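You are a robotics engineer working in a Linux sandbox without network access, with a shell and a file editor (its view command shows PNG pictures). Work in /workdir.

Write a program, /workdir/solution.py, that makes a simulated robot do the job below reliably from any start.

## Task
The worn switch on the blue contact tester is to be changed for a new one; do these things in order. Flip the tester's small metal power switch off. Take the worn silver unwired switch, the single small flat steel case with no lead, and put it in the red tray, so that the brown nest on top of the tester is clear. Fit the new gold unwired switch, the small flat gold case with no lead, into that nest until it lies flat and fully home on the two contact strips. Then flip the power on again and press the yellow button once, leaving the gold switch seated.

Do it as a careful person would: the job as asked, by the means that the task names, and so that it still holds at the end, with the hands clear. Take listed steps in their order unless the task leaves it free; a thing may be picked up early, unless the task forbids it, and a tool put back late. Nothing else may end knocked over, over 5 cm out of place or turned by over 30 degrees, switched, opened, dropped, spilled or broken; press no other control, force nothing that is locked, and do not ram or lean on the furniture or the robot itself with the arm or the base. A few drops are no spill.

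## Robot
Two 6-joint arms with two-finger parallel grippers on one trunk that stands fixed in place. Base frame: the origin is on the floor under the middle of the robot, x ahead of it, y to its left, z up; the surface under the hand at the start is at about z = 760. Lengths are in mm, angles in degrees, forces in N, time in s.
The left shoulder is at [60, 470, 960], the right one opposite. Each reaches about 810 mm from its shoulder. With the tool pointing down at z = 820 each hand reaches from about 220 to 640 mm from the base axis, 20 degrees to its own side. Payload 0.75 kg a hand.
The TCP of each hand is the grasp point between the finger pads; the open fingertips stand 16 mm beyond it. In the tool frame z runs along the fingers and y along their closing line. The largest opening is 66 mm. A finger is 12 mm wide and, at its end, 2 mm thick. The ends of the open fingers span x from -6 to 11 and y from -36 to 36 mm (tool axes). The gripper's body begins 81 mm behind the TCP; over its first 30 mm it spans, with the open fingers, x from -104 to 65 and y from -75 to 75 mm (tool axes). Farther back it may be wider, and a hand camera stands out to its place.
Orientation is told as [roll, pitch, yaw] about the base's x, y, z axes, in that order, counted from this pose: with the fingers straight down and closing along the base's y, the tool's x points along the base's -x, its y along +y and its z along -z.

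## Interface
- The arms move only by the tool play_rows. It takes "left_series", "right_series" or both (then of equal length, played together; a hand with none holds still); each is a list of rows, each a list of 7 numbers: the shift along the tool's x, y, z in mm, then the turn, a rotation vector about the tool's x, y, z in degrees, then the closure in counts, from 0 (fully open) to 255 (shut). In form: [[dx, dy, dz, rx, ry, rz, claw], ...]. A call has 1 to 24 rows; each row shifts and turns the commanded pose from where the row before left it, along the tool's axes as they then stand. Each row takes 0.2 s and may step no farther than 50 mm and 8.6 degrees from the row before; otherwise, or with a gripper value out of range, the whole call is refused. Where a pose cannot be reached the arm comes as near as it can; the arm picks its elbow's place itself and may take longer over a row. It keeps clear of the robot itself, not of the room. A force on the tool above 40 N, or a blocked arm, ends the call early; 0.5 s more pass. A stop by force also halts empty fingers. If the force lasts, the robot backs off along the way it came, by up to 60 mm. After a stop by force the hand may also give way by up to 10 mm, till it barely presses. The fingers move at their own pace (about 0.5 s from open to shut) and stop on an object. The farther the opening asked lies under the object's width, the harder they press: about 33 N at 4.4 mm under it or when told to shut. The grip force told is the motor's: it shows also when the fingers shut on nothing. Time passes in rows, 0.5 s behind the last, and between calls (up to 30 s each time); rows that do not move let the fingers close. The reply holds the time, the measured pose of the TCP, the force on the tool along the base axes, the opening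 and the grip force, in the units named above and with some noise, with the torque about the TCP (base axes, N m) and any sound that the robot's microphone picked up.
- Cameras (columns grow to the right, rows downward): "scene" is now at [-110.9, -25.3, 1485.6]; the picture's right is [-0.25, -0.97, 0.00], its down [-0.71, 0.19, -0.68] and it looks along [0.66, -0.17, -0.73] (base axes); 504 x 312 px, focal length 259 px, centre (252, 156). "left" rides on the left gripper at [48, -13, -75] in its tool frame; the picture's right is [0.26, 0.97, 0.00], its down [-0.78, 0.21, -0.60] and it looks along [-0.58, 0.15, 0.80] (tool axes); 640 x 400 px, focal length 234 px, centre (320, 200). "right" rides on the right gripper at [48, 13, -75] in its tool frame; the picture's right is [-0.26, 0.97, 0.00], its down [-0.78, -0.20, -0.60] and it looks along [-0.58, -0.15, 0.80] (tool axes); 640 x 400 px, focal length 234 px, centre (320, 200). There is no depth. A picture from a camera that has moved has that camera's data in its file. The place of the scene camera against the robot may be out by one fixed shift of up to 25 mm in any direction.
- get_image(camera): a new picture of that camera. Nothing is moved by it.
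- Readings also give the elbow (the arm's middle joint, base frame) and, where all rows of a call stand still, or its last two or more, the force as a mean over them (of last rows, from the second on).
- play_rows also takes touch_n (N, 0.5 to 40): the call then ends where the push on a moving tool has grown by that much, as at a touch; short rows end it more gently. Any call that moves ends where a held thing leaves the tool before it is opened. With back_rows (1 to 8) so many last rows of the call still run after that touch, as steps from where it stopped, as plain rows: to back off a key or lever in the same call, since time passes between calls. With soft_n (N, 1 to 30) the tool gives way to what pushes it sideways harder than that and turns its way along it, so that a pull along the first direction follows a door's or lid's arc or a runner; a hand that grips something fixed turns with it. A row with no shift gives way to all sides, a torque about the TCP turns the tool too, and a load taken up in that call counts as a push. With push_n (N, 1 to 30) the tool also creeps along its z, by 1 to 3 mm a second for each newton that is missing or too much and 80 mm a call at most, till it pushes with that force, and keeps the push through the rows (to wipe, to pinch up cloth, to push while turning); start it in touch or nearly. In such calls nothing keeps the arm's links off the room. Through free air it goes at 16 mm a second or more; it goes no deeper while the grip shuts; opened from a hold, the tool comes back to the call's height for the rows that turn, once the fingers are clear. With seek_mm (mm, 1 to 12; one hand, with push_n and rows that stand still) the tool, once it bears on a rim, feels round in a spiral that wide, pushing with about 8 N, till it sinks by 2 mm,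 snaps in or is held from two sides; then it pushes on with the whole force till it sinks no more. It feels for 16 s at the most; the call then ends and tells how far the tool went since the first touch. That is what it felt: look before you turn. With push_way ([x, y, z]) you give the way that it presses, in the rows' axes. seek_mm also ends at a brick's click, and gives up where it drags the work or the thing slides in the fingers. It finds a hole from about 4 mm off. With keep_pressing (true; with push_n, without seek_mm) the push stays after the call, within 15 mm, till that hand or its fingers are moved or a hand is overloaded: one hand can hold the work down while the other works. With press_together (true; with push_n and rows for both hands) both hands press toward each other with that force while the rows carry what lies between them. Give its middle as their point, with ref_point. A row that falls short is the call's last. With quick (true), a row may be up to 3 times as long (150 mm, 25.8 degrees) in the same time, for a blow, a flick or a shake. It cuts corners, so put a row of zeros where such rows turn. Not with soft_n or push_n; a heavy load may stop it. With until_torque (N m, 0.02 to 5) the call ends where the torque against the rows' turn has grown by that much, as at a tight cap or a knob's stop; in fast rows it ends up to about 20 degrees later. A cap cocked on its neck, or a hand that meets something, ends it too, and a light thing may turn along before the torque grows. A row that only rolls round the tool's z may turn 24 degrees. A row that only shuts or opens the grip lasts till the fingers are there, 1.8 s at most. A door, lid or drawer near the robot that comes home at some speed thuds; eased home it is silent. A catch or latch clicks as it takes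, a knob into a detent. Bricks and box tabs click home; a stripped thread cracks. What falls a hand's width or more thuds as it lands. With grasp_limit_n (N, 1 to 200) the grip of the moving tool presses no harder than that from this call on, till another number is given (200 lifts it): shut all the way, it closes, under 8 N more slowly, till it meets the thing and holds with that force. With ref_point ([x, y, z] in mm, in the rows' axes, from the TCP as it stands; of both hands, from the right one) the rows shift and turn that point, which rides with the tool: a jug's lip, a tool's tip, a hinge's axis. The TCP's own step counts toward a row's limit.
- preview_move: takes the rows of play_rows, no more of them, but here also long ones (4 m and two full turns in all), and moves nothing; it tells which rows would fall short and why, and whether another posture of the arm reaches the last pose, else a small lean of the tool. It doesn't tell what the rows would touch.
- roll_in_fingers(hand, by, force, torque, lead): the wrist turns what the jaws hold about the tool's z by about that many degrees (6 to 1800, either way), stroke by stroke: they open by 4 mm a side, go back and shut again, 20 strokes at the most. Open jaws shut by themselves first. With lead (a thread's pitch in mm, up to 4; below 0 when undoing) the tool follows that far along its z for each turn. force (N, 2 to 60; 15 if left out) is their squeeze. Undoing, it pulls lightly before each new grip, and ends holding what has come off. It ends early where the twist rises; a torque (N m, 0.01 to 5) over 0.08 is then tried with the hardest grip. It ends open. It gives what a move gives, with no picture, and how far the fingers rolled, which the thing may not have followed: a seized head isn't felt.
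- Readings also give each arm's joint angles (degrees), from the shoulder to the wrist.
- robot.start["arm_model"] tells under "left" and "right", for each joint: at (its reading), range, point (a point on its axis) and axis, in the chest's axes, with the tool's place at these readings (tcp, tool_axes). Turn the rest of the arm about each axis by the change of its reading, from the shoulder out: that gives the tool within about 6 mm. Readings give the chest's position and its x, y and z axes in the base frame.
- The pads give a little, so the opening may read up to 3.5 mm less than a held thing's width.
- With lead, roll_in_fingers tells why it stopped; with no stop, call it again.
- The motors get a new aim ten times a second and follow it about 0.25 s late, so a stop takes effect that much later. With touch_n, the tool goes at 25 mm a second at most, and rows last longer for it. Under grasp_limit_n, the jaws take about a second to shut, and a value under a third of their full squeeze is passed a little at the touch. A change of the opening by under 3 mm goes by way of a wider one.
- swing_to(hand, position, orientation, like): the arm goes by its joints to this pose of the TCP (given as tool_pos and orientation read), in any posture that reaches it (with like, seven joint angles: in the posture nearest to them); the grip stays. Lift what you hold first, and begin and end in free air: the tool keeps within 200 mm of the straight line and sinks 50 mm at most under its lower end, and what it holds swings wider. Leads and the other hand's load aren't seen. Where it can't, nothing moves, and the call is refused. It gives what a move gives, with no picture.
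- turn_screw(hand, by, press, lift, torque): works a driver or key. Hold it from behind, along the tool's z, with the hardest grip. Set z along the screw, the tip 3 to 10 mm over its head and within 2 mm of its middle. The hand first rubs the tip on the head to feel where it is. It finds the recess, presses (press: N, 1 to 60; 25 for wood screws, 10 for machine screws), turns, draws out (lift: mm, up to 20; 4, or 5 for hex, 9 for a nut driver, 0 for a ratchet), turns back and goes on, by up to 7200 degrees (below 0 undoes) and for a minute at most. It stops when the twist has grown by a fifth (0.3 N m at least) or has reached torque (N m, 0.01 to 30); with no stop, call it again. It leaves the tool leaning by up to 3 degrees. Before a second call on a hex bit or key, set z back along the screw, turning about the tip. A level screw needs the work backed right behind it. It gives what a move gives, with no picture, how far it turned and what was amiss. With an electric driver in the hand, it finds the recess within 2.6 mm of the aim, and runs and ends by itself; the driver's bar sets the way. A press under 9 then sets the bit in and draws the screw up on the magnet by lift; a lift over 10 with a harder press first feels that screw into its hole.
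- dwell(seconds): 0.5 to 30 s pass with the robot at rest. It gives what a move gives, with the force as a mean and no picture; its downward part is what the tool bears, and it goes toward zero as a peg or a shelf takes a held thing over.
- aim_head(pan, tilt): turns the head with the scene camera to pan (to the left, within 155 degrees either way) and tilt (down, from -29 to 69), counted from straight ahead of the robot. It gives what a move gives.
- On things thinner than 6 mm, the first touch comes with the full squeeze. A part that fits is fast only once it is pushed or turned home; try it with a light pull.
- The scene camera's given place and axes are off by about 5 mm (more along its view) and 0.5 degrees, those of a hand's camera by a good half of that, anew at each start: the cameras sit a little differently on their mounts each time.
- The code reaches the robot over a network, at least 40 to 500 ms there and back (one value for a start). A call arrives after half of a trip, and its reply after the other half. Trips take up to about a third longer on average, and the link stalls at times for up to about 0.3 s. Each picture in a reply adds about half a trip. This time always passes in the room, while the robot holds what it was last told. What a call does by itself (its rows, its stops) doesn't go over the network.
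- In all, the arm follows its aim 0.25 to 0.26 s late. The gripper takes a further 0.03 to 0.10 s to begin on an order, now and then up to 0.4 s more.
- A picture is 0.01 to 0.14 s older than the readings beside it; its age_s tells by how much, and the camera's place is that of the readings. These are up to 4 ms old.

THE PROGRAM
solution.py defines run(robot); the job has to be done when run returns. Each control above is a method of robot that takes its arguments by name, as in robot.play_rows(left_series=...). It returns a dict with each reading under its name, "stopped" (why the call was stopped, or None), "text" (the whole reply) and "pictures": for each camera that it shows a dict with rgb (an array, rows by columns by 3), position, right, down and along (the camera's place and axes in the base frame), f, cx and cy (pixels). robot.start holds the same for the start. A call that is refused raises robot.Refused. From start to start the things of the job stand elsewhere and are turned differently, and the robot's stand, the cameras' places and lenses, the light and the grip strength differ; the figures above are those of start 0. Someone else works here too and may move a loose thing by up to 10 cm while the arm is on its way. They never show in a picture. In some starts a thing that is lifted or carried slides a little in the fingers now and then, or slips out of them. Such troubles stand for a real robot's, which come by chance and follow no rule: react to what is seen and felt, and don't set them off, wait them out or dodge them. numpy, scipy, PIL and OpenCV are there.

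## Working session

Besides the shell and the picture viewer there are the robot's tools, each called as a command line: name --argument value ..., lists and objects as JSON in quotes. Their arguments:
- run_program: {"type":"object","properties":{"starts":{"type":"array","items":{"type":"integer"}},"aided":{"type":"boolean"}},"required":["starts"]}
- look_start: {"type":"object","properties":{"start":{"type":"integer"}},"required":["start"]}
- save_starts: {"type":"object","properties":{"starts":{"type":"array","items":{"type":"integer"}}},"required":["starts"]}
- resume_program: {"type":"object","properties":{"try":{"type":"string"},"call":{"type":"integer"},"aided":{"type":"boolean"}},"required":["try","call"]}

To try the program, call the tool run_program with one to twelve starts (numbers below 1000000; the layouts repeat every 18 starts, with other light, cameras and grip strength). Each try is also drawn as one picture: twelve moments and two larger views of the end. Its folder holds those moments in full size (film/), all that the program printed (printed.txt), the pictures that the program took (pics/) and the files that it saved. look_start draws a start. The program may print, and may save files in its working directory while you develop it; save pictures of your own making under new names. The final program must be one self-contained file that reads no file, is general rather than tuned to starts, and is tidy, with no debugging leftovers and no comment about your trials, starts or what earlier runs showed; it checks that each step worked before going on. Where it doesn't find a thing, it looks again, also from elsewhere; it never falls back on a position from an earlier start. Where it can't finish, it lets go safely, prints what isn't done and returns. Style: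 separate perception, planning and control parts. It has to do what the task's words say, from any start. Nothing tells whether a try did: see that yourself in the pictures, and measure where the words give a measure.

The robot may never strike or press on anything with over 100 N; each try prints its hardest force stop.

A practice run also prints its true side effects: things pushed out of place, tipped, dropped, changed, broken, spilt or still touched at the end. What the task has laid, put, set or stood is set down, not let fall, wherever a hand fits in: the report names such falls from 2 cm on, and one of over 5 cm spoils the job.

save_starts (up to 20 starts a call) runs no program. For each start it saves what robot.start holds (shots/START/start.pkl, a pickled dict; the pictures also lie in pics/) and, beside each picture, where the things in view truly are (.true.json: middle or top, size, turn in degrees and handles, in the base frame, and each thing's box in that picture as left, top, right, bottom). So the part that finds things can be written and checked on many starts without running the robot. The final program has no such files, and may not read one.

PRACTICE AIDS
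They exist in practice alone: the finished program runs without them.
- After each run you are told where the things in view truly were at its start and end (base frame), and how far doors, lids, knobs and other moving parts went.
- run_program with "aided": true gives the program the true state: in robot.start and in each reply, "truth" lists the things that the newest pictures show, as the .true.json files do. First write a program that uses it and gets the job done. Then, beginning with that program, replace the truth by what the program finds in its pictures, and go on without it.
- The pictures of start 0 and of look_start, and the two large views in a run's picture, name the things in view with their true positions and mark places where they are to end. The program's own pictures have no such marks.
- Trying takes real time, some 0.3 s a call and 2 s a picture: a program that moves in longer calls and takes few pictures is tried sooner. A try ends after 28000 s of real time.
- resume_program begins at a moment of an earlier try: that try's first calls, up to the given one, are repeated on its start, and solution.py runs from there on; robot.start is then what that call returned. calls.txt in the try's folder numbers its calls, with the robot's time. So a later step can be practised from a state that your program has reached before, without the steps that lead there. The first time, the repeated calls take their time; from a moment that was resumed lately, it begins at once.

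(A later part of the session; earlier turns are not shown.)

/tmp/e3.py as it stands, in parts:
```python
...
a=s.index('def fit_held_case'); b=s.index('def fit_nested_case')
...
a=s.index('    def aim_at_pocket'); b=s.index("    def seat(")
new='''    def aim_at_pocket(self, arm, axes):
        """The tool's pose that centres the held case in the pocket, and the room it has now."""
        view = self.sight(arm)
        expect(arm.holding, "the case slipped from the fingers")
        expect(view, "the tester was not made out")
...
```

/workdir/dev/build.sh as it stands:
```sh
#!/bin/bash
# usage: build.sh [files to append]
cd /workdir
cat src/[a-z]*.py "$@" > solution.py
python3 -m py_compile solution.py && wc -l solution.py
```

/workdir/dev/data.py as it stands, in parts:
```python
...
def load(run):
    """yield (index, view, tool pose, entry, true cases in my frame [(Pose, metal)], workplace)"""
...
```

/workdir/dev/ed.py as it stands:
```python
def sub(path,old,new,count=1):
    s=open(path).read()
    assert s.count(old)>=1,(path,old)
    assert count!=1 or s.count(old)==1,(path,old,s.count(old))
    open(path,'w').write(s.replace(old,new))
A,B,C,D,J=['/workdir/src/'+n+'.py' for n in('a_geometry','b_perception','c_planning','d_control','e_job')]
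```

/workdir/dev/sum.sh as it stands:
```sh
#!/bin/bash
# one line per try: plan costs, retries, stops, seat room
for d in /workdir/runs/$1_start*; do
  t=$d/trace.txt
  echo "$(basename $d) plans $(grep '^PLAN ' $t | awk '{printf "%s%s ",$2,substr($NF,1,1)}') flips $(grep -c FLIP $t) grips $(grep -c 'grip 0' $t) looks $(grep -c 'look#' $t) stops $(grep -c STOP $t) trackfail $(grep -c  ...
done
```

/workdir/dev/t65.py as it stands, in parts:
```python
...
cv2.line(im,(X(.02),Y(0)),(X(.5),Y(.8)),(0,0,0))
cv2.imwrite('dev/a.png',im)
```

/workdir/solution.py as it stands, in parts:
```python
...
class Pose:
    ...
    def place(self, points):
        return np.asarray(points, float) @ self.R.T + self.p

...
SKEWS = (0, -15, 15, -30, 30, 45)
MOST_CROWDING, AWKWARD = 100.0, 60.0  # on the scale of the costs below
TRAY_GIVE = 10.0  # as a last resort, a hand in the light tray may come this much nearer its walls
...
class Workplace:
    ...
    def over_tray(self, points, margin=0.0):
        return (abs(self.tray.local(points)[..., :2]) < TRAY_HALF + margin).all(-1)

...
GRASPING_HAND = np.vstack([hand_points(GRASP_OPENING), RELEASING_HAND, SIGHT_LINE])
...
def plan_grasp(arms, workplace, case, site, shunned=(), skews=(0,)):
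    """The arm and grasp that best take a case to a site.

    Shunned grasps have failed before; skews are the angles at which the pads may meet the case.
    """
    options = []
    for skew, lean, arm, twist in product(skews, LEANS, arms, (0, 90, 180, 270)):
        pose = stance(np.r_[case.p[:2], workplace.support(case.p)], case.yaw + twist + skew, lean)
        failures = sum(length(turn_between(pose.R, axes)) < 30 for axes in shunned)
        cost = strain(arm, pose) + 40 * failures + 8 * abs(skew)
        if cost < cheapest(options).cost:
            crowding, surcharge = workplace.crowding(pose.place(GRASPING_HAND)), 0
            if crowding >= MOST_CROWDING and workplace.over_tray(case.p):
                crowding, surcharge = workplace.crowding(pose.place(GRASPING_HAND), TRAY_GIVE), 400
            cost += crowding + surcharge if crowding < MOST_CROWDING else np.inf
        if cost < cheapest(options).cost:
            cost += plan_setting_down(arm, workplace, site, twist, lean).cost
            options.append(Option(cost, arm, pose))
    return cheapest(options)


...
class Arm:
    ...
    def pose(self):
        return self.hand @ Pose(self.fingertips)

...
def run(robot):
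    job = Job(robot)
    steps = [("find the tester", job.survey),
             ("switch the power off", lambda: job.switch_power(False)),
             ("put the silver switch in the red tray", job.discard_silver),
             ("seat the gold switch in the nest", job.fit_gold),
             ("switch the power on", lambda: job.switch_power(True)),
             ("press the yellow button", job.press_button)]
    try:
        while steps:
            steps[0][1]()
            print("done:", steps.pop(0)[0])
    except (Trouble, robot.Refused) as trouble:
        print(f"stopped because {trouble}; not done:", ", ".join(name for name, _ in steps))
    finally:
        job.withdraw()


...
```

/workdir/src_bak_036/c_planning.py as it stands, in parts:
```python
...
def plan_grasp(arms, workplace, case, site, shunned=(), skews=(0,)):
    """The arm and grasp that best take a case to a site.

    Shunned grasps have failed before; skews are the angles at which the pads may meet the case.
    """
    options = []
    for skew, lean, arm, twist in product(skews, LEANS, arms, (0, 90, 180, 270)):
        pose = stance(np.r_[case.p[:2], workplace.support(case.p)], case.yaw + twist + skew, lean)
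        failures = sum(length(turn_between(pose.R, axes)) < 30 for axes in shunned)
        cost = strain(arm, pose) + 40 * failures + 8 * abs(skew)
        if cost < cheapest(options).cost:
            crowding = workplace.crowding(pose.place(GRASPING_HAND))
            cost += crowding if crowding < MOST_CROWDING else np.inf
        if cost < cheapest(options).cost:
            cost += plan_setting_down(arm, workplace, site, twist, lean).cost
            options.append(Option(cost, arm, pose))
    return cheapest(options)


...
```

run_program --starts '[76,77,78,79,80,81,82,83,84,85,86,87]'

```text
start 76: the program ran to its end; ended at 144 s after 116 calls; force stops 0; side effects: none; picture: runs/040_start76/film.png
truly, at the start (base frame, mm): tester power switch middle [551.0, 107.0, 839.0], turned to 18.0 degrees (shut -18.0, open 18.0); unwired switch middle [562.0, 239.0, 836.0], turned -126.0 degrees; red parts tray top [418.0, 73.0, 763.0], turned 125.0 degrees; unwired switch middle [322.0, 285.0, 764.0], turned 101.0 degrees; tester nest top [550.0, 232.0, 830.0], turned -90.0 degrees; test button middle [547.0, 160.0, 827.0], slid to -0.0 (shut 0.0, open 4.0); parts tray middle [418.0, 73.0, 780.0], turned 125.0 degrees; heat dial middle [564.0, -131.0, 845.0], turned to 0.0 degrees (shut 0.0, open 180.0); cooling fan switch middle [560.0, -186.0, 852.0], turned to -18.0 degrees (shut -18.0, open 18.0); wired switch middle [364.0, 549.0, 843.0], turned -47.0 degrees
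truly, at the end (base frame, mm): tester power switch middle [551.0, 107.0, 839.0], turned to 18.0 degrees (shut -18.0, open 18.0); unwired switch middle [426.0, 69.0, 768.0], turned -126.0 degrees; red parts tray top [421.0, 70.0, 763.0], turned 126.0 degrees; unwired switch middle [548.0, 233.0, 834.0], turned 90.0 degrees; tester nest top [550.0, 232.0, 830.0], turned -90.0 degrees; test button middle [547.0, 160.0, 827.0], slid to -0.0 (shut 0.0, open 4.0); wired switch middle [364.0, 549.0, 843.0], turned -47.0 degrees; wired switch middle [396.0, 644.0, 858.0], turned -72.0 degrees; steel case middle [317.0, 581.0, 764.0], turned -110.0 degrees; white sleeve bunch middle [525.0, 558.0, 822.0], turned -87.0 degrees; switch bunch middle [523.0, 530.0, 789.0], turned -90.0 degrees; wired switch middle [382.0, 688.0, 862.0], turned -76.0 degrees; switch bunch middle [514.0, 609.0, 821.0], turned -90.0 degrees; wired switch middle [378.0, 696.0, 870.0], turned -100.0 degrees; wired switch middle [451.0, 666.0, 858.0], turned -91.0 degrees; switch bunch middle [586.0, 482.0, 805.0], turned -90.0 degrees
truly, parts that move: tester power switch turns from -18 (shut) to 18 (open) degrees: 18 at the start, -18 to 18 on the way, 18 at the end; test button slides from 0 (shut) to 4 (open) mm: -0 at the start, -0 to 4 on the way, -0 at the end; heat dial turns from 0 (shut) to 180 (open) degrees: 0 at the start, 0 to 0 on the way, 0 at the end; cooling fan switch turns from -18 (shut) to 18 (open) degrees: -18 at the start, -18 to -18 on the way, -18 at the end

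start 77: the program ran to its end; ended at 161 s after 112 calls; force stops 0; side effects: none; picture: runs/040_start77/film.png
truly, at the start (base frame, mm): tester power switch middle [501.0, 57.0, 839.0], turned to 18.0 degrees (shut -18.0, open 18.0); unwired switch middle [500.0, 165.0, 836.0], turned -90.0 degrees; red parts tray top [320.0, -70.0, 763.0], turned -90.0 degrees; unwired switch middle [340.0, 150.0, 764.0], turned -90.0 degrees; tester nest top [500.0, 182.0, 830.0], turned -90.0 degrees; parts tray middle [320.0, -70.0, 780.0], turned -90.0 degrees; heat dial middle [514.0, -181.0, 845.0], turned to 0.0 degrees (shut 0.0, open 180.0); wired switch middle [314.0, 499.0, 843.0], turned -47.0 degrees; switch bunch middle [536.0, 432.0, 805.0], turned -90.0 degrees; switch bunch middle [473.0, 480.0, 789.0], turned -90.0 degrees; white sleeve bunch middle [475.0, 508.0, 822.0], turned -87.0 degrees; white sleeve bunch middle [540.0, 479.0, 828.0], turned -91.0 degrees; switch bunch middle [464.0, 559.0, 821.0], turned -90.0 degrees; wired switch middle [327.0, 550.0, 805.0], turned -159.0 degrees; wired switch middle [346.0, 594.0, 858.0], turned -72.0 degrees; switch bunch middle [586.0, 457.0, 784.0], turned -90.0 degrees
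truly, at the end (base frame, mm): tester power switch middle [501.0, 57.0, 839.0], turned to 18.0 degrees (shut -18.0, open 18.0); unwired switch middle [323.0, -74.0, 768.0], turned -124.0 degrees; red parts tray top [320.0, -70.0, 763.0], turned -90.0 degrees; unwired switch middle [499.0, 181.0, 834.0], turned -89.0 degrees; tester nest top [500.0, 182.0, 830.0], turned -90.0 degrees; test button middle [497.0, 110.0, 827.0], slid to -0.0 (shut 0.0, open 4.0); wired switch middle [314.0, 499.0, 843.0], turned -47.0 degrees; wired switch middle [346.0, 594.0, 858.0], turned -72.0 degrees; white sleeve bunch middle [475.0, 508.0, 822.0], turned -87.0 degrees; switch bunch middle [473.0, 480.0, 789.0], turned -90.0 degrees; cooling fan switch middle [510.0, -236.0, 852.0], turned to -18.0 degrees (shut -18.0, open 18.0); switch bunch middle [464.0, 559.0, 821.0], turned -90.0 degrees; wired switch middle [401.0, 616.0, 858.0], turned -91.0 degrees; wired switch middle [328.0, 646.0, 870.0], turned -100.0 degrees; switch bunch middle [536.0, 432.0, 805.0], turned -90.0 degrees; white sleeve bunch middle [540.0, 479.0, 828.0], turned -91.0 degrees
truly, parts that move: tester power switch turns from -18 (shut) to 18 (open) degrees: 18 at the start, -18 to 18 on the way, 18 at the end; heat dial turns from 0 (shut) to 180 (open) degrees: 0 at the start, 0 to 0 on the way, 0 at the end; test button slides from 0 (shut) to 4 (open) mm: -0 at the start, -0 to 4 on the way, -0 at the end; cooling fan switch turns from -18 (shut) to 18 (open) degrees: -18 at the start, -18 to -18 on the way, -18 at the end

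start 78: the program ran to its end; ended at 211 s after 144 calls; force stops 0; side effects: none; picture: runs/040_start78/film.png
truly, at the start (base frame, mm): unwired switch middle [511.0, 37.0, 836.0], turned -70.0 degrees; red parts tray top [361.0, -174.0, 763.0], turned -114.0 degrees; unwired switch middle [263.0, -16.0, 764.0], turned 167.0 degrees; tester nest top [500.0, 32.0, 830.0], turned -90.0 degrees; test button middle [497.0, -40.0, 827.0], slid to -0.0 (shut 0.0, open 4.0); heat dial middle [514.0, -331.0, 845.0], turned to 0.0 degrees (shut 0.0, open 180.0); parts tray middle [361.0, -174.0, 780.0], turned -114.0 degrees; wired switch middle [314.0, 349.0, 843.0], turned -47.0 degrees; switch bunch middle [473.0, 330.0, 789.0], turned -90.0 degrees; white sleeve bunch middle [475.0, 358.0, 822.0], turned -87.0 degrees; switch bunch middle [536.0, 282.0, 805.0], turned -90.0 degrees; wired switch middle [327.0, 400.0, 805.0], turned -159.0 degrees; wired switch middle [346.0, 444.0, 858.0], turned -72.0 degrees; switch bunch middle [464.0, 409.0, 821.0], turned -90.0 degrees; steel case middle [267.0, 381.0, 764.0], turned -110.0 degrees; white sleeve bunch middle [540.0, 329.0, 828.0], turned -91.0 degrees
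truly, at the end (base frame, mm): unwired switch middle [368.0, -171.0, 768.0], turned -88.0 degrees; red parts tray top [365.0, -170.0, 763.0], turned -113.0 degrees; unwired switch middle [498.0, 33.0, 834.0], turned -91.0 degrees; tester nest top [500.0, 32.0, 830.0], turned -90.0 degrees; test button middle [497.0, -40.0, 827.0], slid to -0.0 (shut 0.0, open 4.0); wired switch middle [314.0, 349.0, 843.0], turned -47.0 degrees; wired switch middle [346.0, 444.0, 858.0], turned -72.0 degrees; wired switch middle [328.0, 496.0, 870.0], turned -100.0 degrees; wired switch middle [332.0, 488.0, 862.0], turned -76.0 degrees; wired switch middle [401.0, 466.0, 858.0], turned -91.0 degrees; wired switch middle [386.0, 498.0, 857.0], turned -75.0 degrees; wired switch middle [310.0, 463.0, 789.0], turned -81.0 degrees; steel case middle [267.0, 381.0, 764.0], turned -110.0 degrees; switch bunch middle [464.0, 409.0, 821.0], turned -90.0 degrees; white sleeve bunch middle [475.0, 358.0, 822.0], turned -87.0 degrees; switch lead middle [454.0, 459.0, 841.0]
truly, parts that move: test button slides from 0 (shut) to 4 (open) mm: -0 at the start, -0 to 4 on the way, -0 at the end; heat dial turns from 0 (shut) to 180 (open) degrees: 0 at the start, 0 to 0 on the way, 0 at the end; tester power switch turns from -18 (shut) to 18 (open) degrees: 18 at the start, -18 to 18 on the way, 18 at the end; cooling fan switch turns from -18 (shut) to 18 (open) degrees: -18 at the start, -18 to -18 on the way, -18 at the end

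start 79: the program ran to its end; ended at 165 s after 109 calls; force stops 0; side effects: none; picture: runs/040_start79/film.png
truly, at the start (base frame, mm): tester power switch middle [501.0, 7.0, 839.0], turned to 18.0 degrees (shut -18.0, open 18.0); unwired switch middle [500.0, 115.0, 836.0], turned -90.0 degrees; red parts tray top [320.0, -120.0, 763.0], turned -90.0 degrees; unwired switch middle [340.0, 100.0, 764.0], turned -90.0 degrees; tester nest top [500.0, 132.0, 830.0], turned -90.0 degrees; test button middle [497.0, 60.0, 827.0], slid to -0.0 (shut 0.0, open 4.0); parts tray middle [320.0, -120.0, 780.0], turned -90.0 degrees; heat dial middle [514.0, -231.0, 845.0], turned to 0.0 degrees (shut 0.0, open 180.0); wired switch middle [314.0, 449.0, 843.0], turned -47.0 degrees; cooling fan switch middle [510.0, -286.0, 852.0], turned to -18.0 degrees (shut -18.0, open 18.0); switch bunch middle [536.0, 382.0, 805.0], turned -90.0 degrees; switch bunch middle [473.0, 430.0, 789.0], turned -90.0 degrees; white sleeve bunch middle [475.0, 458.0, 822.0], turned -87.0 degrees; white sleeve bunch middle [540.0, 429.0, 828.0], turned -91.0 degrees; switch bunch middle [463.0, 509.0, 821.0], turned -90.0 degrees; wired switch middle [327.0, 500.0, 805.0], turned -159.0 degrees
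truly, at the end (base frame, mm): tester power switch middle [501.0, 7.0, 839.0], turned to 18.0 degrees (shut -18.0, open 18.0); unwired switch middle [321.0, -96.0, 768.0], turned 179.0 degrees; red parts tray top [320.0, -120.0, 763.0], turned -90.0 degrees; unwired switch middle [499.0, 132.0, 834.0], turned -90.0 degrees; tester nest top [500.0, 132.0, 830.0], turned -90.0 degrees; test button middle [497.0, 60.0, 827.0], slid to -0.0 (shut 0.0, open 4.0); wired switch middle [346.0, 544.0, 858.0], turned -72.0 degrees; wired switch middle [328.0, 596.0, 870.0], turned -100.0 degrees; wired switch middle [401.0, 566.0, 858.0], turned -91.0 degrees; white sleeve bunch middle [475.0, 458.0, 822.0], turned -87.0 degrees; switch bunch middle [463.0, 509.0, 821.0], turned -90.0 degrees; wired switch middle [386.0, 598.0, 857.0], turned -75.0 degrees; cooling fan switch middle [510.0, -286.0, 852.0], turned to -18.0 degrees (shut -18.0, open 18.0); switch bunch middle [473.0, 430.0, 789.0], turned -90.0 degrees; heat dial middle [514.0, -231.0, 845.0], turned to 0.0 degrees (shut 0.0, open 180.0); steel case middle [283.0, 563.0, 764.0], turned -106.0 degrees
truly, parts that move: tester power switch turns from -18 (shut) to 18 (open) degrees: 18 at the start, -18 to 18 on the way, 18 at the end; test button slides from 0 (shut) to 4 (open) mm: -0 at the start, -0 to 4 on the way, -0 at the end; heat dial turns from 0 (shut) to 180 (open) degrees: 0 at the start, 0 to 0 on the way, 0 at the end; cooling fan switch turns from -18 (shut) to 18 (open) degrees: -18 at the start, -18 to -18 on the way, -18 at the end

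start 80: the program ran to its end; ended at 311 s after 222 calls; force stops 0; side effects: none; picture: runs/040_start80/film.png
truly, at the start (base frame, mm): tester power switch middle [551.0, -43.0, 839.0], turned to 18.0 degrees (shut -18.0, open 18.0); unwired switch middle [554.0, 70.0, 836.0], turned -45.0 degrees; red parts tray top [418.0, -228.0, 763.0], turned 160.0 degrees; unwired switch middle [369.0, -80.0, 764.0], turned 137.0 degrees; tester nest top [550.0, 82.0, 830.0], turned -90.0 degrees; test button middle [547.0, 10.0, 827.0], slid to -0.0 (shut 0.0, open 4.0); parts tray middle [418.0, -228.0, 780.0], turned 160.0 degrees; heat dial middle [564.0, -281.0, 845.0], turned to 0.0 degrees (shut 0.0, open 180.0); wired switch middle [364.0, 399.0, 843.0], turned -47.0 degrees
truly, at the end (base frame, mm): tester power switch middle [551.0, -43.0, 839.0], turned to 18.0 degrees (shut -18.0, open 18.0); unwired switch middle [421.0, -227.0, 768.0], turned -63.0 degrees; red parts tray top [419.0, -227.0, 763.0], turned 160.0 degrees; unwired switch middle [551.0, 82.0, 834.0], turned 90.0 degrees; tester nest top [550.0, 82.0, 830.0], turned -90.0 degrees; test button middle [547.0, 10.0, 827.0], slid to -0.0 (shut 0.0, open 4.0); wired switch middle [396.0, 494.0, 858.0], turned -72.0 degrees; wired switch middle [378.0, 546.0, 870.0], turned -100.0 degrees; wired switch middle [451.0, 516.0, 858.0], turned -91.0 degrees; steel case middle [317.0, 431.0, 764.0], turned -110.0 degrees; wired switch middle [436.0, 548.0, 857.0], turned -75.0 degrees; white sleeve bunch middle [525.0, 408.0, 822.0], turned -87.0 degrees; switch bunch middle [513.0, 459.0, 821.0], turned -90.0 degrees; steel case middle [333.0, 513.0, 764.0], turned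 -106.0 degrees; switch lead middle [514.0, 522.0, 845.0]; switch bunch middle [523.0, 380.0, 789.0], turned -90.0 degrees
truly, parts that move: tester power switch turns from -18 (shut) to 18 (open) degrees: 18 at the start, -18 to 18 on the way, 18 at the end; test button slides from 0 (shut) to 4 (open) mm: -0 at the start, -0 to 4 on the way, -0 at the end; heat dial turns from 0 (shut) to 180 (open) degrees: 0 at the start, 0 to 0 on the way, 0 at the end; cooling fan switch turns from -18 (shut) to 18 (open) degrees: -18 at the start, -18 to -18 on the way, -18 at the end

start 81: the program ran to its end; ended at 247 s after 150 calls; force stops 0; side effects: none; picture: runs/040_start81/film.png
truly, at the start (base frame, mm): unwired switch middle [493.0, 144.0, 836.0], turned -168.0 degrees; red parts tray top [314.0, -175.0, 763.0], turned 17.0 degrees; unwired switch middle [350.0, 210.0, 764.0], turned -74.0 degrees; tester nest top [500.0, 132.0, 830.0], turned -90.0 degrees; test button middle [497.0, 60.0, 827.0], slid to -0.0 (shut 0.0, open 4.0); wired switch middle [314.0, 449.0, 843.0], turned -47.0 degrees; switch bunch middle [536.0, 382.0, 805.0], turned -90.0 degrees; switch bunch middle [473.0, 430.0, 789.0], turned -90.0 degrees; white sleeve bunch middle [475.0, 458.0, 822.0], turned -87.0 degrees; white sleeve bunch middle [540.0, 429.0, 828.0], turned -91.0 degrees; wired switch middle [327.0, 500.0, 805.0], turned -159.0 degrees; switch bunch middle [464.0, 509.0, 821.0], turned -90.0 degrees; wired switch middle [346.0, 544.0, 858.0], turned -72.0 degrees; steel case middle [267.0, 481.0, 764.0], turned -110.0 degrees; parts tray middle [625.0, -470.0, 780.0], turned -90.0 degrees; parts tray middle [314.0, -175.0, 780.0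], turned 17.0 degrees
truly, at the end (base frame, mm): tester power switch middle [501.0, 7.0, 839.0], turned to 18.0 degrees (shut -18.0, open 18.0); unwired switch middle [311.0, -178.0, 768.0], turned -61.0 degrees; red parts tray top [314.0, -175.0, 763.0], turned 17.0 degrees; unwired switch middle [499.0, 132.0, 834.0], turned -90.0 degrees; tester nest top [500.0, 132.0, 830.0], turned -90.0 degrees; test button middle [497.0, 60.0, 827.0], slid to -0.0 (shut 0.0, open 4.0); wired switch middle [314.0, 449.0, 843.0], turned -47.0 degrees; wired switch middle [346.0, 543.0, 858.0], turned -72.0 degrees; wired switch middle [328.0, 596.0, 870.0], turned -100.0 degrees; white sleeve bunch middle [474.0, 458.0, 822.0], turned -88.0 degrees; wired switch middle [401.0, 565.0, 858.0], turned -91.0 degrees; switch bunch middle [464.0, 509.0, 821.0], turned -90.0 degrees; cooling fan switch middle [510.0, -286.0, 852.0], turned to -18.0 degrees (shut -18.0, open 18.0); switch bunch middle [473.0, 430.0, 789.0], turned -90.0 degrees; wired switch middle [386.0, 598.0, 857.0], turned -75.0 degrees; wired switch middle [311.0, 563.0, 789.0], turned -81.0 degrees
truly, parts that move: test button slides from 0 (shut) to 4 (open) mm: -0 at the start, -0 to 4 on the way, -0 at the end; heat dial turns from 0 (shut) to 180 (open) degrees: 0 at the start, 0 to 0 on the way, 0 at the end; tester power switch turns from -18 (shut) to 18 (open) degrees: 18 at the start, -18 to 18 on the way, 18 at the end; cooling fan switch turns from -18 (shut) to 18 (open) degrees: -18 at the start, -18 to -18 on the way, -18 at the end

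start 82: the program ran to its end; ended at 240 s after 158 calls; force stops 0; side effects: none; picture: runs/040_start82/film.png
truly, at the start (base frame, mm): tester power switch middle [501.0, 7.0, 839.0], turned to 18.0 degrees (shut -18.0, open 18.0); unwired switch middle [500.0, 115.0, 836.0], turned -90.0 degrees; red parts tray top [320.0, -120.0, 763.0], turned -90.0 degrees; unwired switch middle [340.0, 100.0, 764.0], turned -90.0 degrees; tester nest top [500.0, 132.0, 830.0], turned -90.0 degrees; test button middle [497.0, 60.0, 827.0], slid to -0.0 (shut 0.0, open 4.0); parts tray middle [320.0, -120.0, 780.0], turned -90.0 degrees; heat dial middle [514.0, -231.0, 845.0], turned to 0.0 degrees (shut 0.0, open 180.0); wired switch middle [314.0, 449.0, 843.0], turned -47.0 degrees; cooling fan switch middle [510.0, -286.0, 852.0], turned to -18.0 degrees (shut -18.0, open 18.0); switch bunch middle [536.0, 382.0, 805.0], turned -90.0 degrees; switch bunch middle [473.0, 430.0, 789.0], turned -90.0 degrees; white sleeve bunch middle [475.0, 458.0, 822.0], turned -87.0 degrees; white sleeve bunch middle [540.0, 429.0, 828.0], turned -91.0 degrees; switch bunch middle [463.0, 509.0, 821.0], turned -90.0 degrees; wired switch middle [327.0, 500.0, 805.0], turned -159.0 degrees
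truly, at the end (base frame, mm): tester power switch middle [501.0, 7.0, 839.0], turned to 18.0 degrees (shut -18.0, open 18.0); unwired switch middle [322.0, -119.0, 768.0], turned -146.0 degrees; red parts tray top [321.0, -119.0, 763.0], turned -90.0 degrees; unwired switch middle [498.0, 133.0, 834.0], turned -90.0 degrees; tester nest top [500.0, 132.0, 830.0], turned -90.0 degrees; test button middle [497.0, 60.0, 827.0], slid to -0.0 (shut 0.0, open 4.0); wired switch middle [346.0, 544.0, 858.0], turned -72.0 degrees; cooling fan switch middle [510.0, -286.0, 852.0], turned to -18.0 degrees (shut -18.0, open 18.0); wired switch middle [328.0, 596.0, 870.0], turned -100.0 degrees; white sleeve bunch middle [475.0, 458.0, 822.0], turned -87.0 degrees; heat dial middle [514.0, -231.0, 845.0], turned to 0.0 degrees (shut 0.0, open 180.0); switch bunch middle [463.0, 509.0, 821.0], turned -90.0 degrees; switch bunch middle [473.0, 430.0, 789.0], turned -90.0 degrees; wired switch middle [386.0, 598.0, 857.0], turned -75.0 degrees; steel case middle [283.0, 563.0, 764.0], turned -106.0 degrees; switch bunch middle [536.0, 382.0, 805.0], turned -90.0 degrees
truly, parts that move: tester power switch turns from -18 (shut) to 18 (open) degrees: 18 at the start, -18 to 18 on the way, 18 at the end; test button slides from 0 (shut) to 4 (open) mm: -0 at the start, -0 to 4 on the way, -0 at the end; heat dial turns from 0 (shut) to 180 (open) degrees: 0 at the start, 0 to 0 on the way, 0 at the end; cooling fan switch turns from -18 (shut) to 18 (open) degrees: -18 at the start, -18 to -18 on the way, -18 at the end

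start 83: the program ran to its end; ended at 245 s after 151 calls; force stops 0; side effects: none; picture: runs/040_start83/film.png
truly, at the start (base frame, mm): unwired switch middle [550.0, 115.0, 836.0], turned -90.0 degrees; red parts tray top [370.0, -120.0, 763.0], turned -90.0 degrees; unwired switch middle [390.0, 100.0, 764.0], turned -90.0 degrees; tester nest top [550.0, 132.0, 830.0], turned -90.0 degrees; test button middle [547.0, 60.0, 827.0], slid to -0.0 (shut 0.0, open 4.0); wired switch middle [364.0, 449.0, 843.0], turned -47.0 degrees; parts tray middle [370.0, -120.0, 780.0], turned -90.0 degrees; switch bunch middle [523.0, 430.0, 789.0], turned -90.0 degrees; wired switch middle [377.0, 500.0, 805.0], turned -159.0 degrees; white sleeve bunch middle [525.0, 458.0, 822.0], turned -87.0 degrees; switch bunch middle [586.0, 382.0, 805.0], turned -90.0 degrees; steel case middle [317.0, 481.0, 764.0], turned -110.0 degrees; wired switch middle [396.0, 544.0, 858.0], turned -72.0 degrees; switch bunch middle [513.0, 509.0, 821.0], turned -90.0 degrees
truly, at the end (base frame, mm): tester power switch middle [551.0, 7.0, 839.0], turned to 18.0 degrees (shut -18.0, open 18.0); unwired switch middle [380.0, -121.0, 768.0], turned -149.0 degrees; red parts tray top [370.0, -120.0, 763.0], turned -90.0 degrees; unwired switch middle [550.0, 133.0, 834.0], turned -90.0 degrees; tester nest top [550.0, 132.0, 830.0], turned -90.0 degrees; test button middle [547.0, 60.0, 827.0], slid to -0.0 (shut 0.0, open 4.0); wired switch middle [364.0, 449.0, 843.0], turned -47.0 degrees; wired switch middle [396.0, 544.0, 858.0], turned -72.0 degrees; steel case middle [317.0, 481.0, 764.0], turned -110.0 degrees; wired switch middle [378.0, 596.0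, 870.0], turned -100.0 degrees; white sleeve bunch middle [525.0, 458.0, 822.0], turned -87.0 degrees; wired switch middle [360.0, 563.0, 789.0], turned -81.0 degrees; switch bunch middle [513.0, 509.0, 821.0], turned -90.0 degrees; cooling fan switch middle [560.0, -286.0, 852.0], turned to -18.0 degrees (shut -18.0, open 18.0); switch bunch middle [523.0, 430.0, 789.0], turned -90.0 degrees; steel case middle [333.0, 563.0, 764.0], turned -106.0 degrees
truly, parts that move: test button slides from 0 (shut) to 4 (open) mm: -0 at the start, -0 to 4 on the way, -0 at the end; heat dial turns from 0 (shut) to 180 (open) degrees: 0 at the start, 0 to 0 on the way, 0 at the end; tester power switch turns from -18 (shut) to 18 (open) degrees: 18 at the start, -18 to 18 on the way, 18 at the end; cooling fan switch turns from -18 (shut) to 18 (open) degrees: -18 at the start, -18 to -18 on the way, -18 at the end

start 84: the program ran to its end; ended at 169 s after 121 calls; force stops 0; side effects: none; picture: runs/040_start84/film.png
truly, at the start (base frame, mm): unwired switch middle [500.0, 115.0, 836.0], turned -90.0 degrees; red parts tray top [320.0, -120.0, 763.0], turned -90.0 degrees; unwired switch middle [340.0, 100.0, 764.0], turned -90.0 degrees; tester nest top [500.0, 132.0, 830.0], turned -90.0 degrees; test button middle [497.0, 60.0, 827.0], slid to -0.0 (shut 0.0, open 4.0); parts tray middle [320.0, -120.0, 780.0], turned -90.0 degrees; heat dial middle [514.0, -231.0, 845.0], turned to 0.0 degrees (shut 0.0, open 180.0); cooling fan switch middle [510.0, -286.0, 852.0], turned to -18.0 degrees (shut -18.0, open 18.0); wired switch middle [314.0, 449.0, 843.0], turned -47.0 degrees; switch bunch middle [536.0, 382.0, 805.0], turned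 -90.0 degrees; switch bunch middle [473.0, 430.0, 789.0], turned -90.0 degrees; white sleeve bunch middle [475.0, 458.0, 822.0], turned -87.0 degrees; white sleeve bunch middle [540.0, 429.0, 828.0], turned -91.0 degrees; switch bunch middle [464.0, 509.0, 821.0], turned -90.0 degrees; wired switch middle [327.0, 500.0, 805.0], turned -159.0 degrees; wired switch middle [346.0, 544.0, 858.0], turned -72.0 degrees
truly, at the end (base frame, mm): tester power switch middle [501.0, 7.0, 839.0], turned to 18.0 degrees (shut -18.0, open 18.0); unwired switch middle [319.0, -89.0, 768.0], turned -179.0 degrees; red parts tray top [321.0, -122.0, 763.0], turned -90.0 degrees; unwired switch middle [500.0, 132.0, 834.0], turned -90.0 degrees; tester nest top [500.0, 132.0, 830.0], turned -90.0 degrees; test button middle [497.0, 60.0, 827.0], slid to -0.0 (shut 0.0, open 4.0); wired switch middle [314.0, 449.0, 843.0], turned -47.0 degrees; wired switch middle [346.0, 544.0, 858.0], turned -72.0 degrees; wired switch middle [332.0, 588.0, 862.0], turned -76.0 degrees; wired switch middle [328.0, 596.0, 870.0], turned -100.0 degrees; white sleeve bunch middle [475.0, 458.0, 822.0], turned -87.0 degrees; wired switch middle [401.0, 566.0, 858.0], turned -91.0 degrees; steel case middle [267.0, 481.0, 764.0], turned -110.0 degrees; switch bunch middle [464.0, 509.0, 821.0], turned -90.0 degrees; cooling fan switch middle [510.0, -286.0, 852.0], turned to -18.0 degrees (shut -18.0, open 18.0); switch bunch middle [473.0, 430.0, 789.0], turned -90.0 degrees
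truly, parts that move: test button slides from 0 (shut) to 4 (open) mm: -0 at the start, -0 to 4 on the way, -0 at the end; heat dial turns from 0 (shut) to 180 (open) degrees: 0 at the start, 0 to 0 on the way, 0 at the end; cooling fan switch turns from -18 (shut) to 18 (open) degrees: -18 at the start, -18 to -18 on the way, -18 at the end; tester power switch turns from -18 (shut) to 18 (open) degrees: 18 at the start, -18 to 18 on the way, 18 at the end

start 85: the program ran to its end; ended at 194 s after 148 calls; force stops 0; side effects: none; picture: runs/040_start85/film.png
truly, at the start (base frame, mm): unwired switch middle [500.0, 215.0, 836.0], turned -90.0 degrees; red parts tray top [359.0, -132.0, 763.0], turned -82.0 degrees; unwired switch middle [376.0, 145.0, 764.0], turned 113.0 degrees; tester nest top [500.0, 232.0, 830.0], turned -90.0 degrees; test button middle [497.0, 160.0, 827.0], slid to -0.0 (shut 0.0, open 4.0); parts tray middle [359.0, -132.0, 780.0], turned -82.0 degrees; heat dial middle [514.0, -131.0, 845.0], turned to 0.0 degrees (shut 0.0, open 180.0); cooling fan switch middle [510.0, -186.0, 852.0], turned to -18.0 degrees (shut -18.0, open 18.0); wired switch middle [314.0, 549.0, 843.0], turned -47.0 degrees
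truly, at the end (base frame, mm): tester power switch middle [501.0, 107.0, 839.0], turned to 18.0 degrees (shut -18.0, open 18.0); unwired switch middle [357.0, -130.0, 768.0], turned -60.0 degrees; red parts tray top [359.0, -131.0, 763.0], turned -82.0 degrees; unwired switch middle [500.0, 232.0, 834.0], turned 90.0 degrees; tester nest top [500.0, 232.0, 830.0], turned -90.0 degrees; test button middle [497.0, 160.0, 827.0], slid to -0.0 (shut 0.0, open 4.0); wired switch middle [314.0, 549.0, 843.0], turned -47.0 degrees; wired switch middle [327.0, 600.0, 805.0], turned -159.0 degrees; white sleeve bunch middle [475.0, 558.0, 822.0], turned -87.0 degrees; wired switch middle [346.0, 644.0, 858.0], turned -72.0 degrees; switch bunch middle [473.0, 530.0, 789.0], turned -90.0 degrees; steel case middle [267.0, 581.0, 764.0], turned -110.0 degrees; parts tray middle [359.0, -131.0, 780.0], turned -82.0 degrees; switch bunch middle [464.0, 609.0, 821.0], turned -90.0 degrees; switch bunch middle [536.0, 482.0, 805.0], turned -90.0 degrees; white sleeve bunch middle [540.0, 529.0, 828.0], turned -91.0 degrees
truly, parts that move: test button slides from 0 (shut) to 4 (open) mm: -0 at the start, -0 to 4 on the way, -0 at the end; heat dial turns from 0 (shut) to 180 (open) degrees: 0 at the start, 0 to 0 on the way, 0 at the end; cooling fan switch turns from -18 (shut) to 18 (open) degrees: -18 at the start, -18 to -18 on the way, -18 at the end; tester power switch turns from -18 (shut) to 18 (open) degrees: 18 at the start, -18 to 18 on the way, 18 at the end

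start 86: the program ran to its end; ended at 181 s after 123 calls; force stops 0; side effects: none; picture: runs/040_start86/film.png
truly, at the start (base frame, mm): unwired switch middle [500.0, 115.0, 836.0], turned -90.0 degrees; red parts tray top [320.0, -120.0, 763.0], turned -90.0 degrees; unwired switch middle [340.0, 100.0, 764.0], turned -90.0 degrees; tester nest top [500.0, 132.0, 830.0], turned -90.0 degrees; test button middle [497.0, 60.0, 827.0], slid to -0.0 (shut 0.0, open 4.0); parts tray middle [320.0, -120.0, 780.0], turned -90.0 degrees; wired switch middle [314.0, 449.0, 843.0], turned -47.0 degrees; heat dial middle [514.0, -231.0, 845.0], turned to 0.0 degrees (shut 0.0, open 180.0); switch bunch middle [536.0, 382.0, 805.0], turned -90.0 degrees; switch bunch middle [473.0, 430.0, 789.0], turned -90.0 degrees; white sleeve bunch middle [475.0, 458.0, 822.0], turned -87.0 degrees; white sleeve bunch middle [540.0, 429.0, 828.0], turned -91.0 degrees; wired switch middle [327.0, 500.0, 805.0], turned -159.0 degrees; switch bunch middle [463.0, 509.0, 821.0], turned -90.0 degrees; wired switch middle [346.0, 544.0, 858.0], turned -72.0 degrees
truly, at the end (base frame, mm): tester power switch middle [501.0, 7.0, 839.0], turned to 18.0 degrees (shut -18.0, open 18.0); unwired switch middle [319.0, -89.0, 768.0], turned -178.0 degrees; red parts tray top [320.0, -120.0, 763.0], turned -90.0 degrees; unwired switch middle [499.0, 133.0, 834.0], turned -89.0 degrees; tester nest top [500.0, 132.0, 830.0], turned -90.0 degrees; test button middle [497.0, 60.0, 827.0], slid to -0.0 (shut 0.0, open 4.0); wired switch middle [346.0, 544.0, 858.0], turned -72.0 degrees; wired switch middle [328.0, 596.0, 870.0], turned -100.0 degrees; cooling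 fan switch middle [510.0, -286.0, 852.0], turned to -18.0 degrees (shut -18.0, open 18.0); white sleeve bunch middle [475.0, 458.0, 822.0], turned -87.0 degrees; wired switch middle [401.0, 566.0, 858.0], turned -91.0 degrees; switch bunch middle [463.0, 509.0, 821.0], turned -90.0 degrees; switch bunch middle [473.0, 430.0, 789.0], turned -90.0 degrees; heat dial middle [514.0, -231.0, 845.0], turned to 0.0 degrees (shut 0.0, open 180.0); wired switch middle [386.0, 598.0, 857.0], turned -75.0 degrees; steel case middle [283.0, 563.0, 764.0], turned -106.0 degrees
truly, parts that move: test button slides from 0 (shut) to 4 (open) mm: -0 at the start, -0 to 4 on the way, -0 at the end; heat dial turns from 0 (shut) to 180 (open) degrees: 0 at the start, 0 to 0 on the way, 0 at the end; tester power switch turns from -18 (shut) to 18 (open) degrees: 18 at the start, -18 to 18 on the way, 18 at the end; cooling fan switch turns from -18 (shut) to 18 (open) degrees: -18 at the start, -18 to -18 on the way, -18 at the end

start 87: the program ran to its end; ended at 305 s after 209 calls; force stops 0; side effects: none; picture: runs/040_start87/film.png
truly, at the start (base frame, mm): unwired switch middle [550.0, 65.0, 836.0], turned -90.0 degrees; red parts tray top [370.0, -170.0, 763.0], turned -90.0 degrees; unwired switch middle [390.0, 50.0, 764.0], turned -90.0 degrees; tester nest top [550.0, 82.0, 830.0], turned -90.0 degrees; test button middle [547.0, 10.0, 827.0], slid to -0.0 (shut 0.0, open 4.0); wired switch middle [364.0, 399.0, 843.0], turned -47.0 degrees; parts tray middle [370.0, -170.0, 780.0], turned -90.0 degrees
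truly, at the end (base frame, mm): tester power switch middle [551.0, -43.0, 839.0], turned to 18.0 degrees (shut -18.0, open 18.0); unwired switch middle [371.0, -168.0, 768.0], turned -59.0 degrees; red parts tray top [371.0, -169.0, 763.0], turned -90.0 degrees; unwired switch middle [549.0, 84.0, 834.0], turned -91.0 degrees; tester nest top [550.0, 82.0, 830.0], turned -90.0 degrees; test button middle [547.0, 10.0, 827.0], slid to -0.0 (shut 0.0, open 4.0); wired switch middle [364.0, 399.0, 843.0], turned -47.0 degrees; wired switch middle [396.0, 494.0, 858.0], turned -72.0 degrees; wired switch middle [378.0, 546.0, 870.0], turned -100.0 degrees; steel case middle [317.0, 431.0, 764.0], turned -110.0 degrees; wired switch middle [451.0, 516.0, 858.0], turned -91.0 degrees; wired switch middle [360.0, 513.0, 789.0], turned -81.0 degrees; wired switch middle [436.0, 548.0, 857.0], turned -75.0 degrees; white sleeve bunch middle [525.0, 408.0, 822.0], turned -87.0 degrees; steel case middle [333.0, 513.0, 764.0], turned -106.0 degrees; switch bunch middle [514.0, 459.0, 821.0], turned -90.0 degrees
truly, parts that move: test button slides from 0 (shut) to 4 (open) mm: -0 at the start, -0 to 4 on the way, -0 at the end; heat dial turns from 0 (shut) to 180 (open) degrees: 0 at the start, 0 to 0 on the way, 0 at the end; tester power switch turns from -18 (shut) to 18 (open) degrees: 18 at the start, -18 to 18 on the way, 18 at the end; cooling fan switch turns from -18 (shut) to 18 (open) degrees: -18 at the start, -18 to -18 on the way, -18 at the end
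```

```bash
cd /workdir && dev/sum.sh 040; grep -h PRINT runs/040_start*/trace.txt | sort | uniq -c; grep -H STOP runs/040_start*/trace.txt | cut -c1-150 | head; grep -h PEAK runs/040_start*/trace.txt | sort | tail -1
```

```text
040_start76 plans 6d 68d  flips 2 grips 3 looks 28 stops 0 trackfail 0 room 0.06  clicks 3 thud 0
040_start77 plans 20d 56d  flips 2 grips 3 looks 29 stops 0 trackfail 0 room 0.10  clicks 3 thud 0
040_start78 plans 79d 118d  flips 2 grips 4 looks 31 stops 0 trackfail 0 room 0.06  clicks 3 thud 0
040_start79 plans 47d 59d  flips 2 grips 3 looks 28 stops 0 trackfail 0 room 0.09  clicks 3 thud 0
040_start80 plans 39h 9d 104d 92d 95d  flips 2 grips 8 looks 54 stops 0 trackfail 0 room -0.07 -0.02 0.02  clicks 3 thud 0
040_start81 plans 17h 9d 64d  flips 2 grips 4 looks 34 stops 0 trackfail 0 room 0.16  clicks 3 thud 0
040_start82 plans 17h 18d 59d  flips 2 grips 4 looks 36 stops 0 trackfail 0 room 0.03  clicks 3 thud 0
040_start83 plans 32h 25d 76d  flips 2 grips 4 looks 34 stops 0 trackfail 0 room 0.06  clicks 3 thud 0
040_start84 plans 52d 59d  flips 2 grips 3 looks 30 stops 0 trackfail 0 room 0.18  clicks 3 thud 0
040_start85 plans 6h 14d 57d  flips 2 grips 4 looks 34 stops 0 trackfail 0 room 0.15  clicks 3 thud 0
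040_start86 plans 57d 59d  flips 2 grips 3 looks 31 stops 0 trackfail 0 room 0.08  clicks 3 thud 0
040_start87 plans 55h 6d 89d 97d  flips 2 grips 5 looks 47 stops 0 trackfail 0 room -0.07 0.01  clicks 3 thud 0
     12 PRINT done: find the tester
     12 PRINT done: press the yellow button
     12 PRINT done: put the silver switch in the red tray
     12 PRINT done: seat the gold switch in the nest
     12 PRINT done: switch the power off
     12 PRINT done: switch the power on
PEAK ['215692']
```

```bash
cd /workdir && python3 - <<'E'
exec(open('dev/ed.py').read())
sub(J,'''    except (Trouble, robot.Refused) as trouble:
''','''    except Exception as trouble:  # a step's own Trouble, a refused call, or anything unforeseen
''')
sub(C,'''            crowding, surcharge = workplace.crowding(pose.place(GRASPING_HAND)), 0
            if crowding >= MOST_CROWDING and workplace.over_tray(case.p):
                crowding, surcharge = workplace.crowding(pose.place(GRASPING_HAND), TRAY_GIVE), 400
            cost += crowding + surcharge if crowding < MOST_CROWDING else np.inf
''','''            crowding = workplace.crowding(pose.place(GRASPING_HAND))
            if crowding >= MOST_CROWDING and workplace.over_tray(case.p):
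                crowding = workplace.crowding(pose.place(GRASPING_HAND), TRAY_GIVE)
                cost += LAST_RESORT
            cost += crowding if crowding < MOST_CROWDING else np.inf
''')
sub(C,'''MOST_CROWDING, AWKWARD = 100.0, 60.0  # on the scale''','''AWKWARD, MOST_CROWDING, LAST_RESORT = 60.0, 100.0, 400.0  # on the scale''')
import pickle,numpy as np,cv2
ims=[]
for s in (76,77,80,85):
    L=pickle.load(open(f'runs/040_start{s}/log.pkl','rb')); im=np.ascontiguousarray(L[-1]['rgb'][::-1,::-1,::-1]); cv2.putText(im,str(s),(5,20),0,0.7,(0,255,255),2); ims.append(im)
cv2.imwrite('dev/a.png',np.vstack([np.hstack(ims[:2]),np.hstack(ims[2:])]))
E
dev/build.sh; python3 dev/lint.py; grep -n -i -E "debug|trial|start [0-9]|pickle|open\(|truth" solution.py
```

```text
1857 solution.py
```

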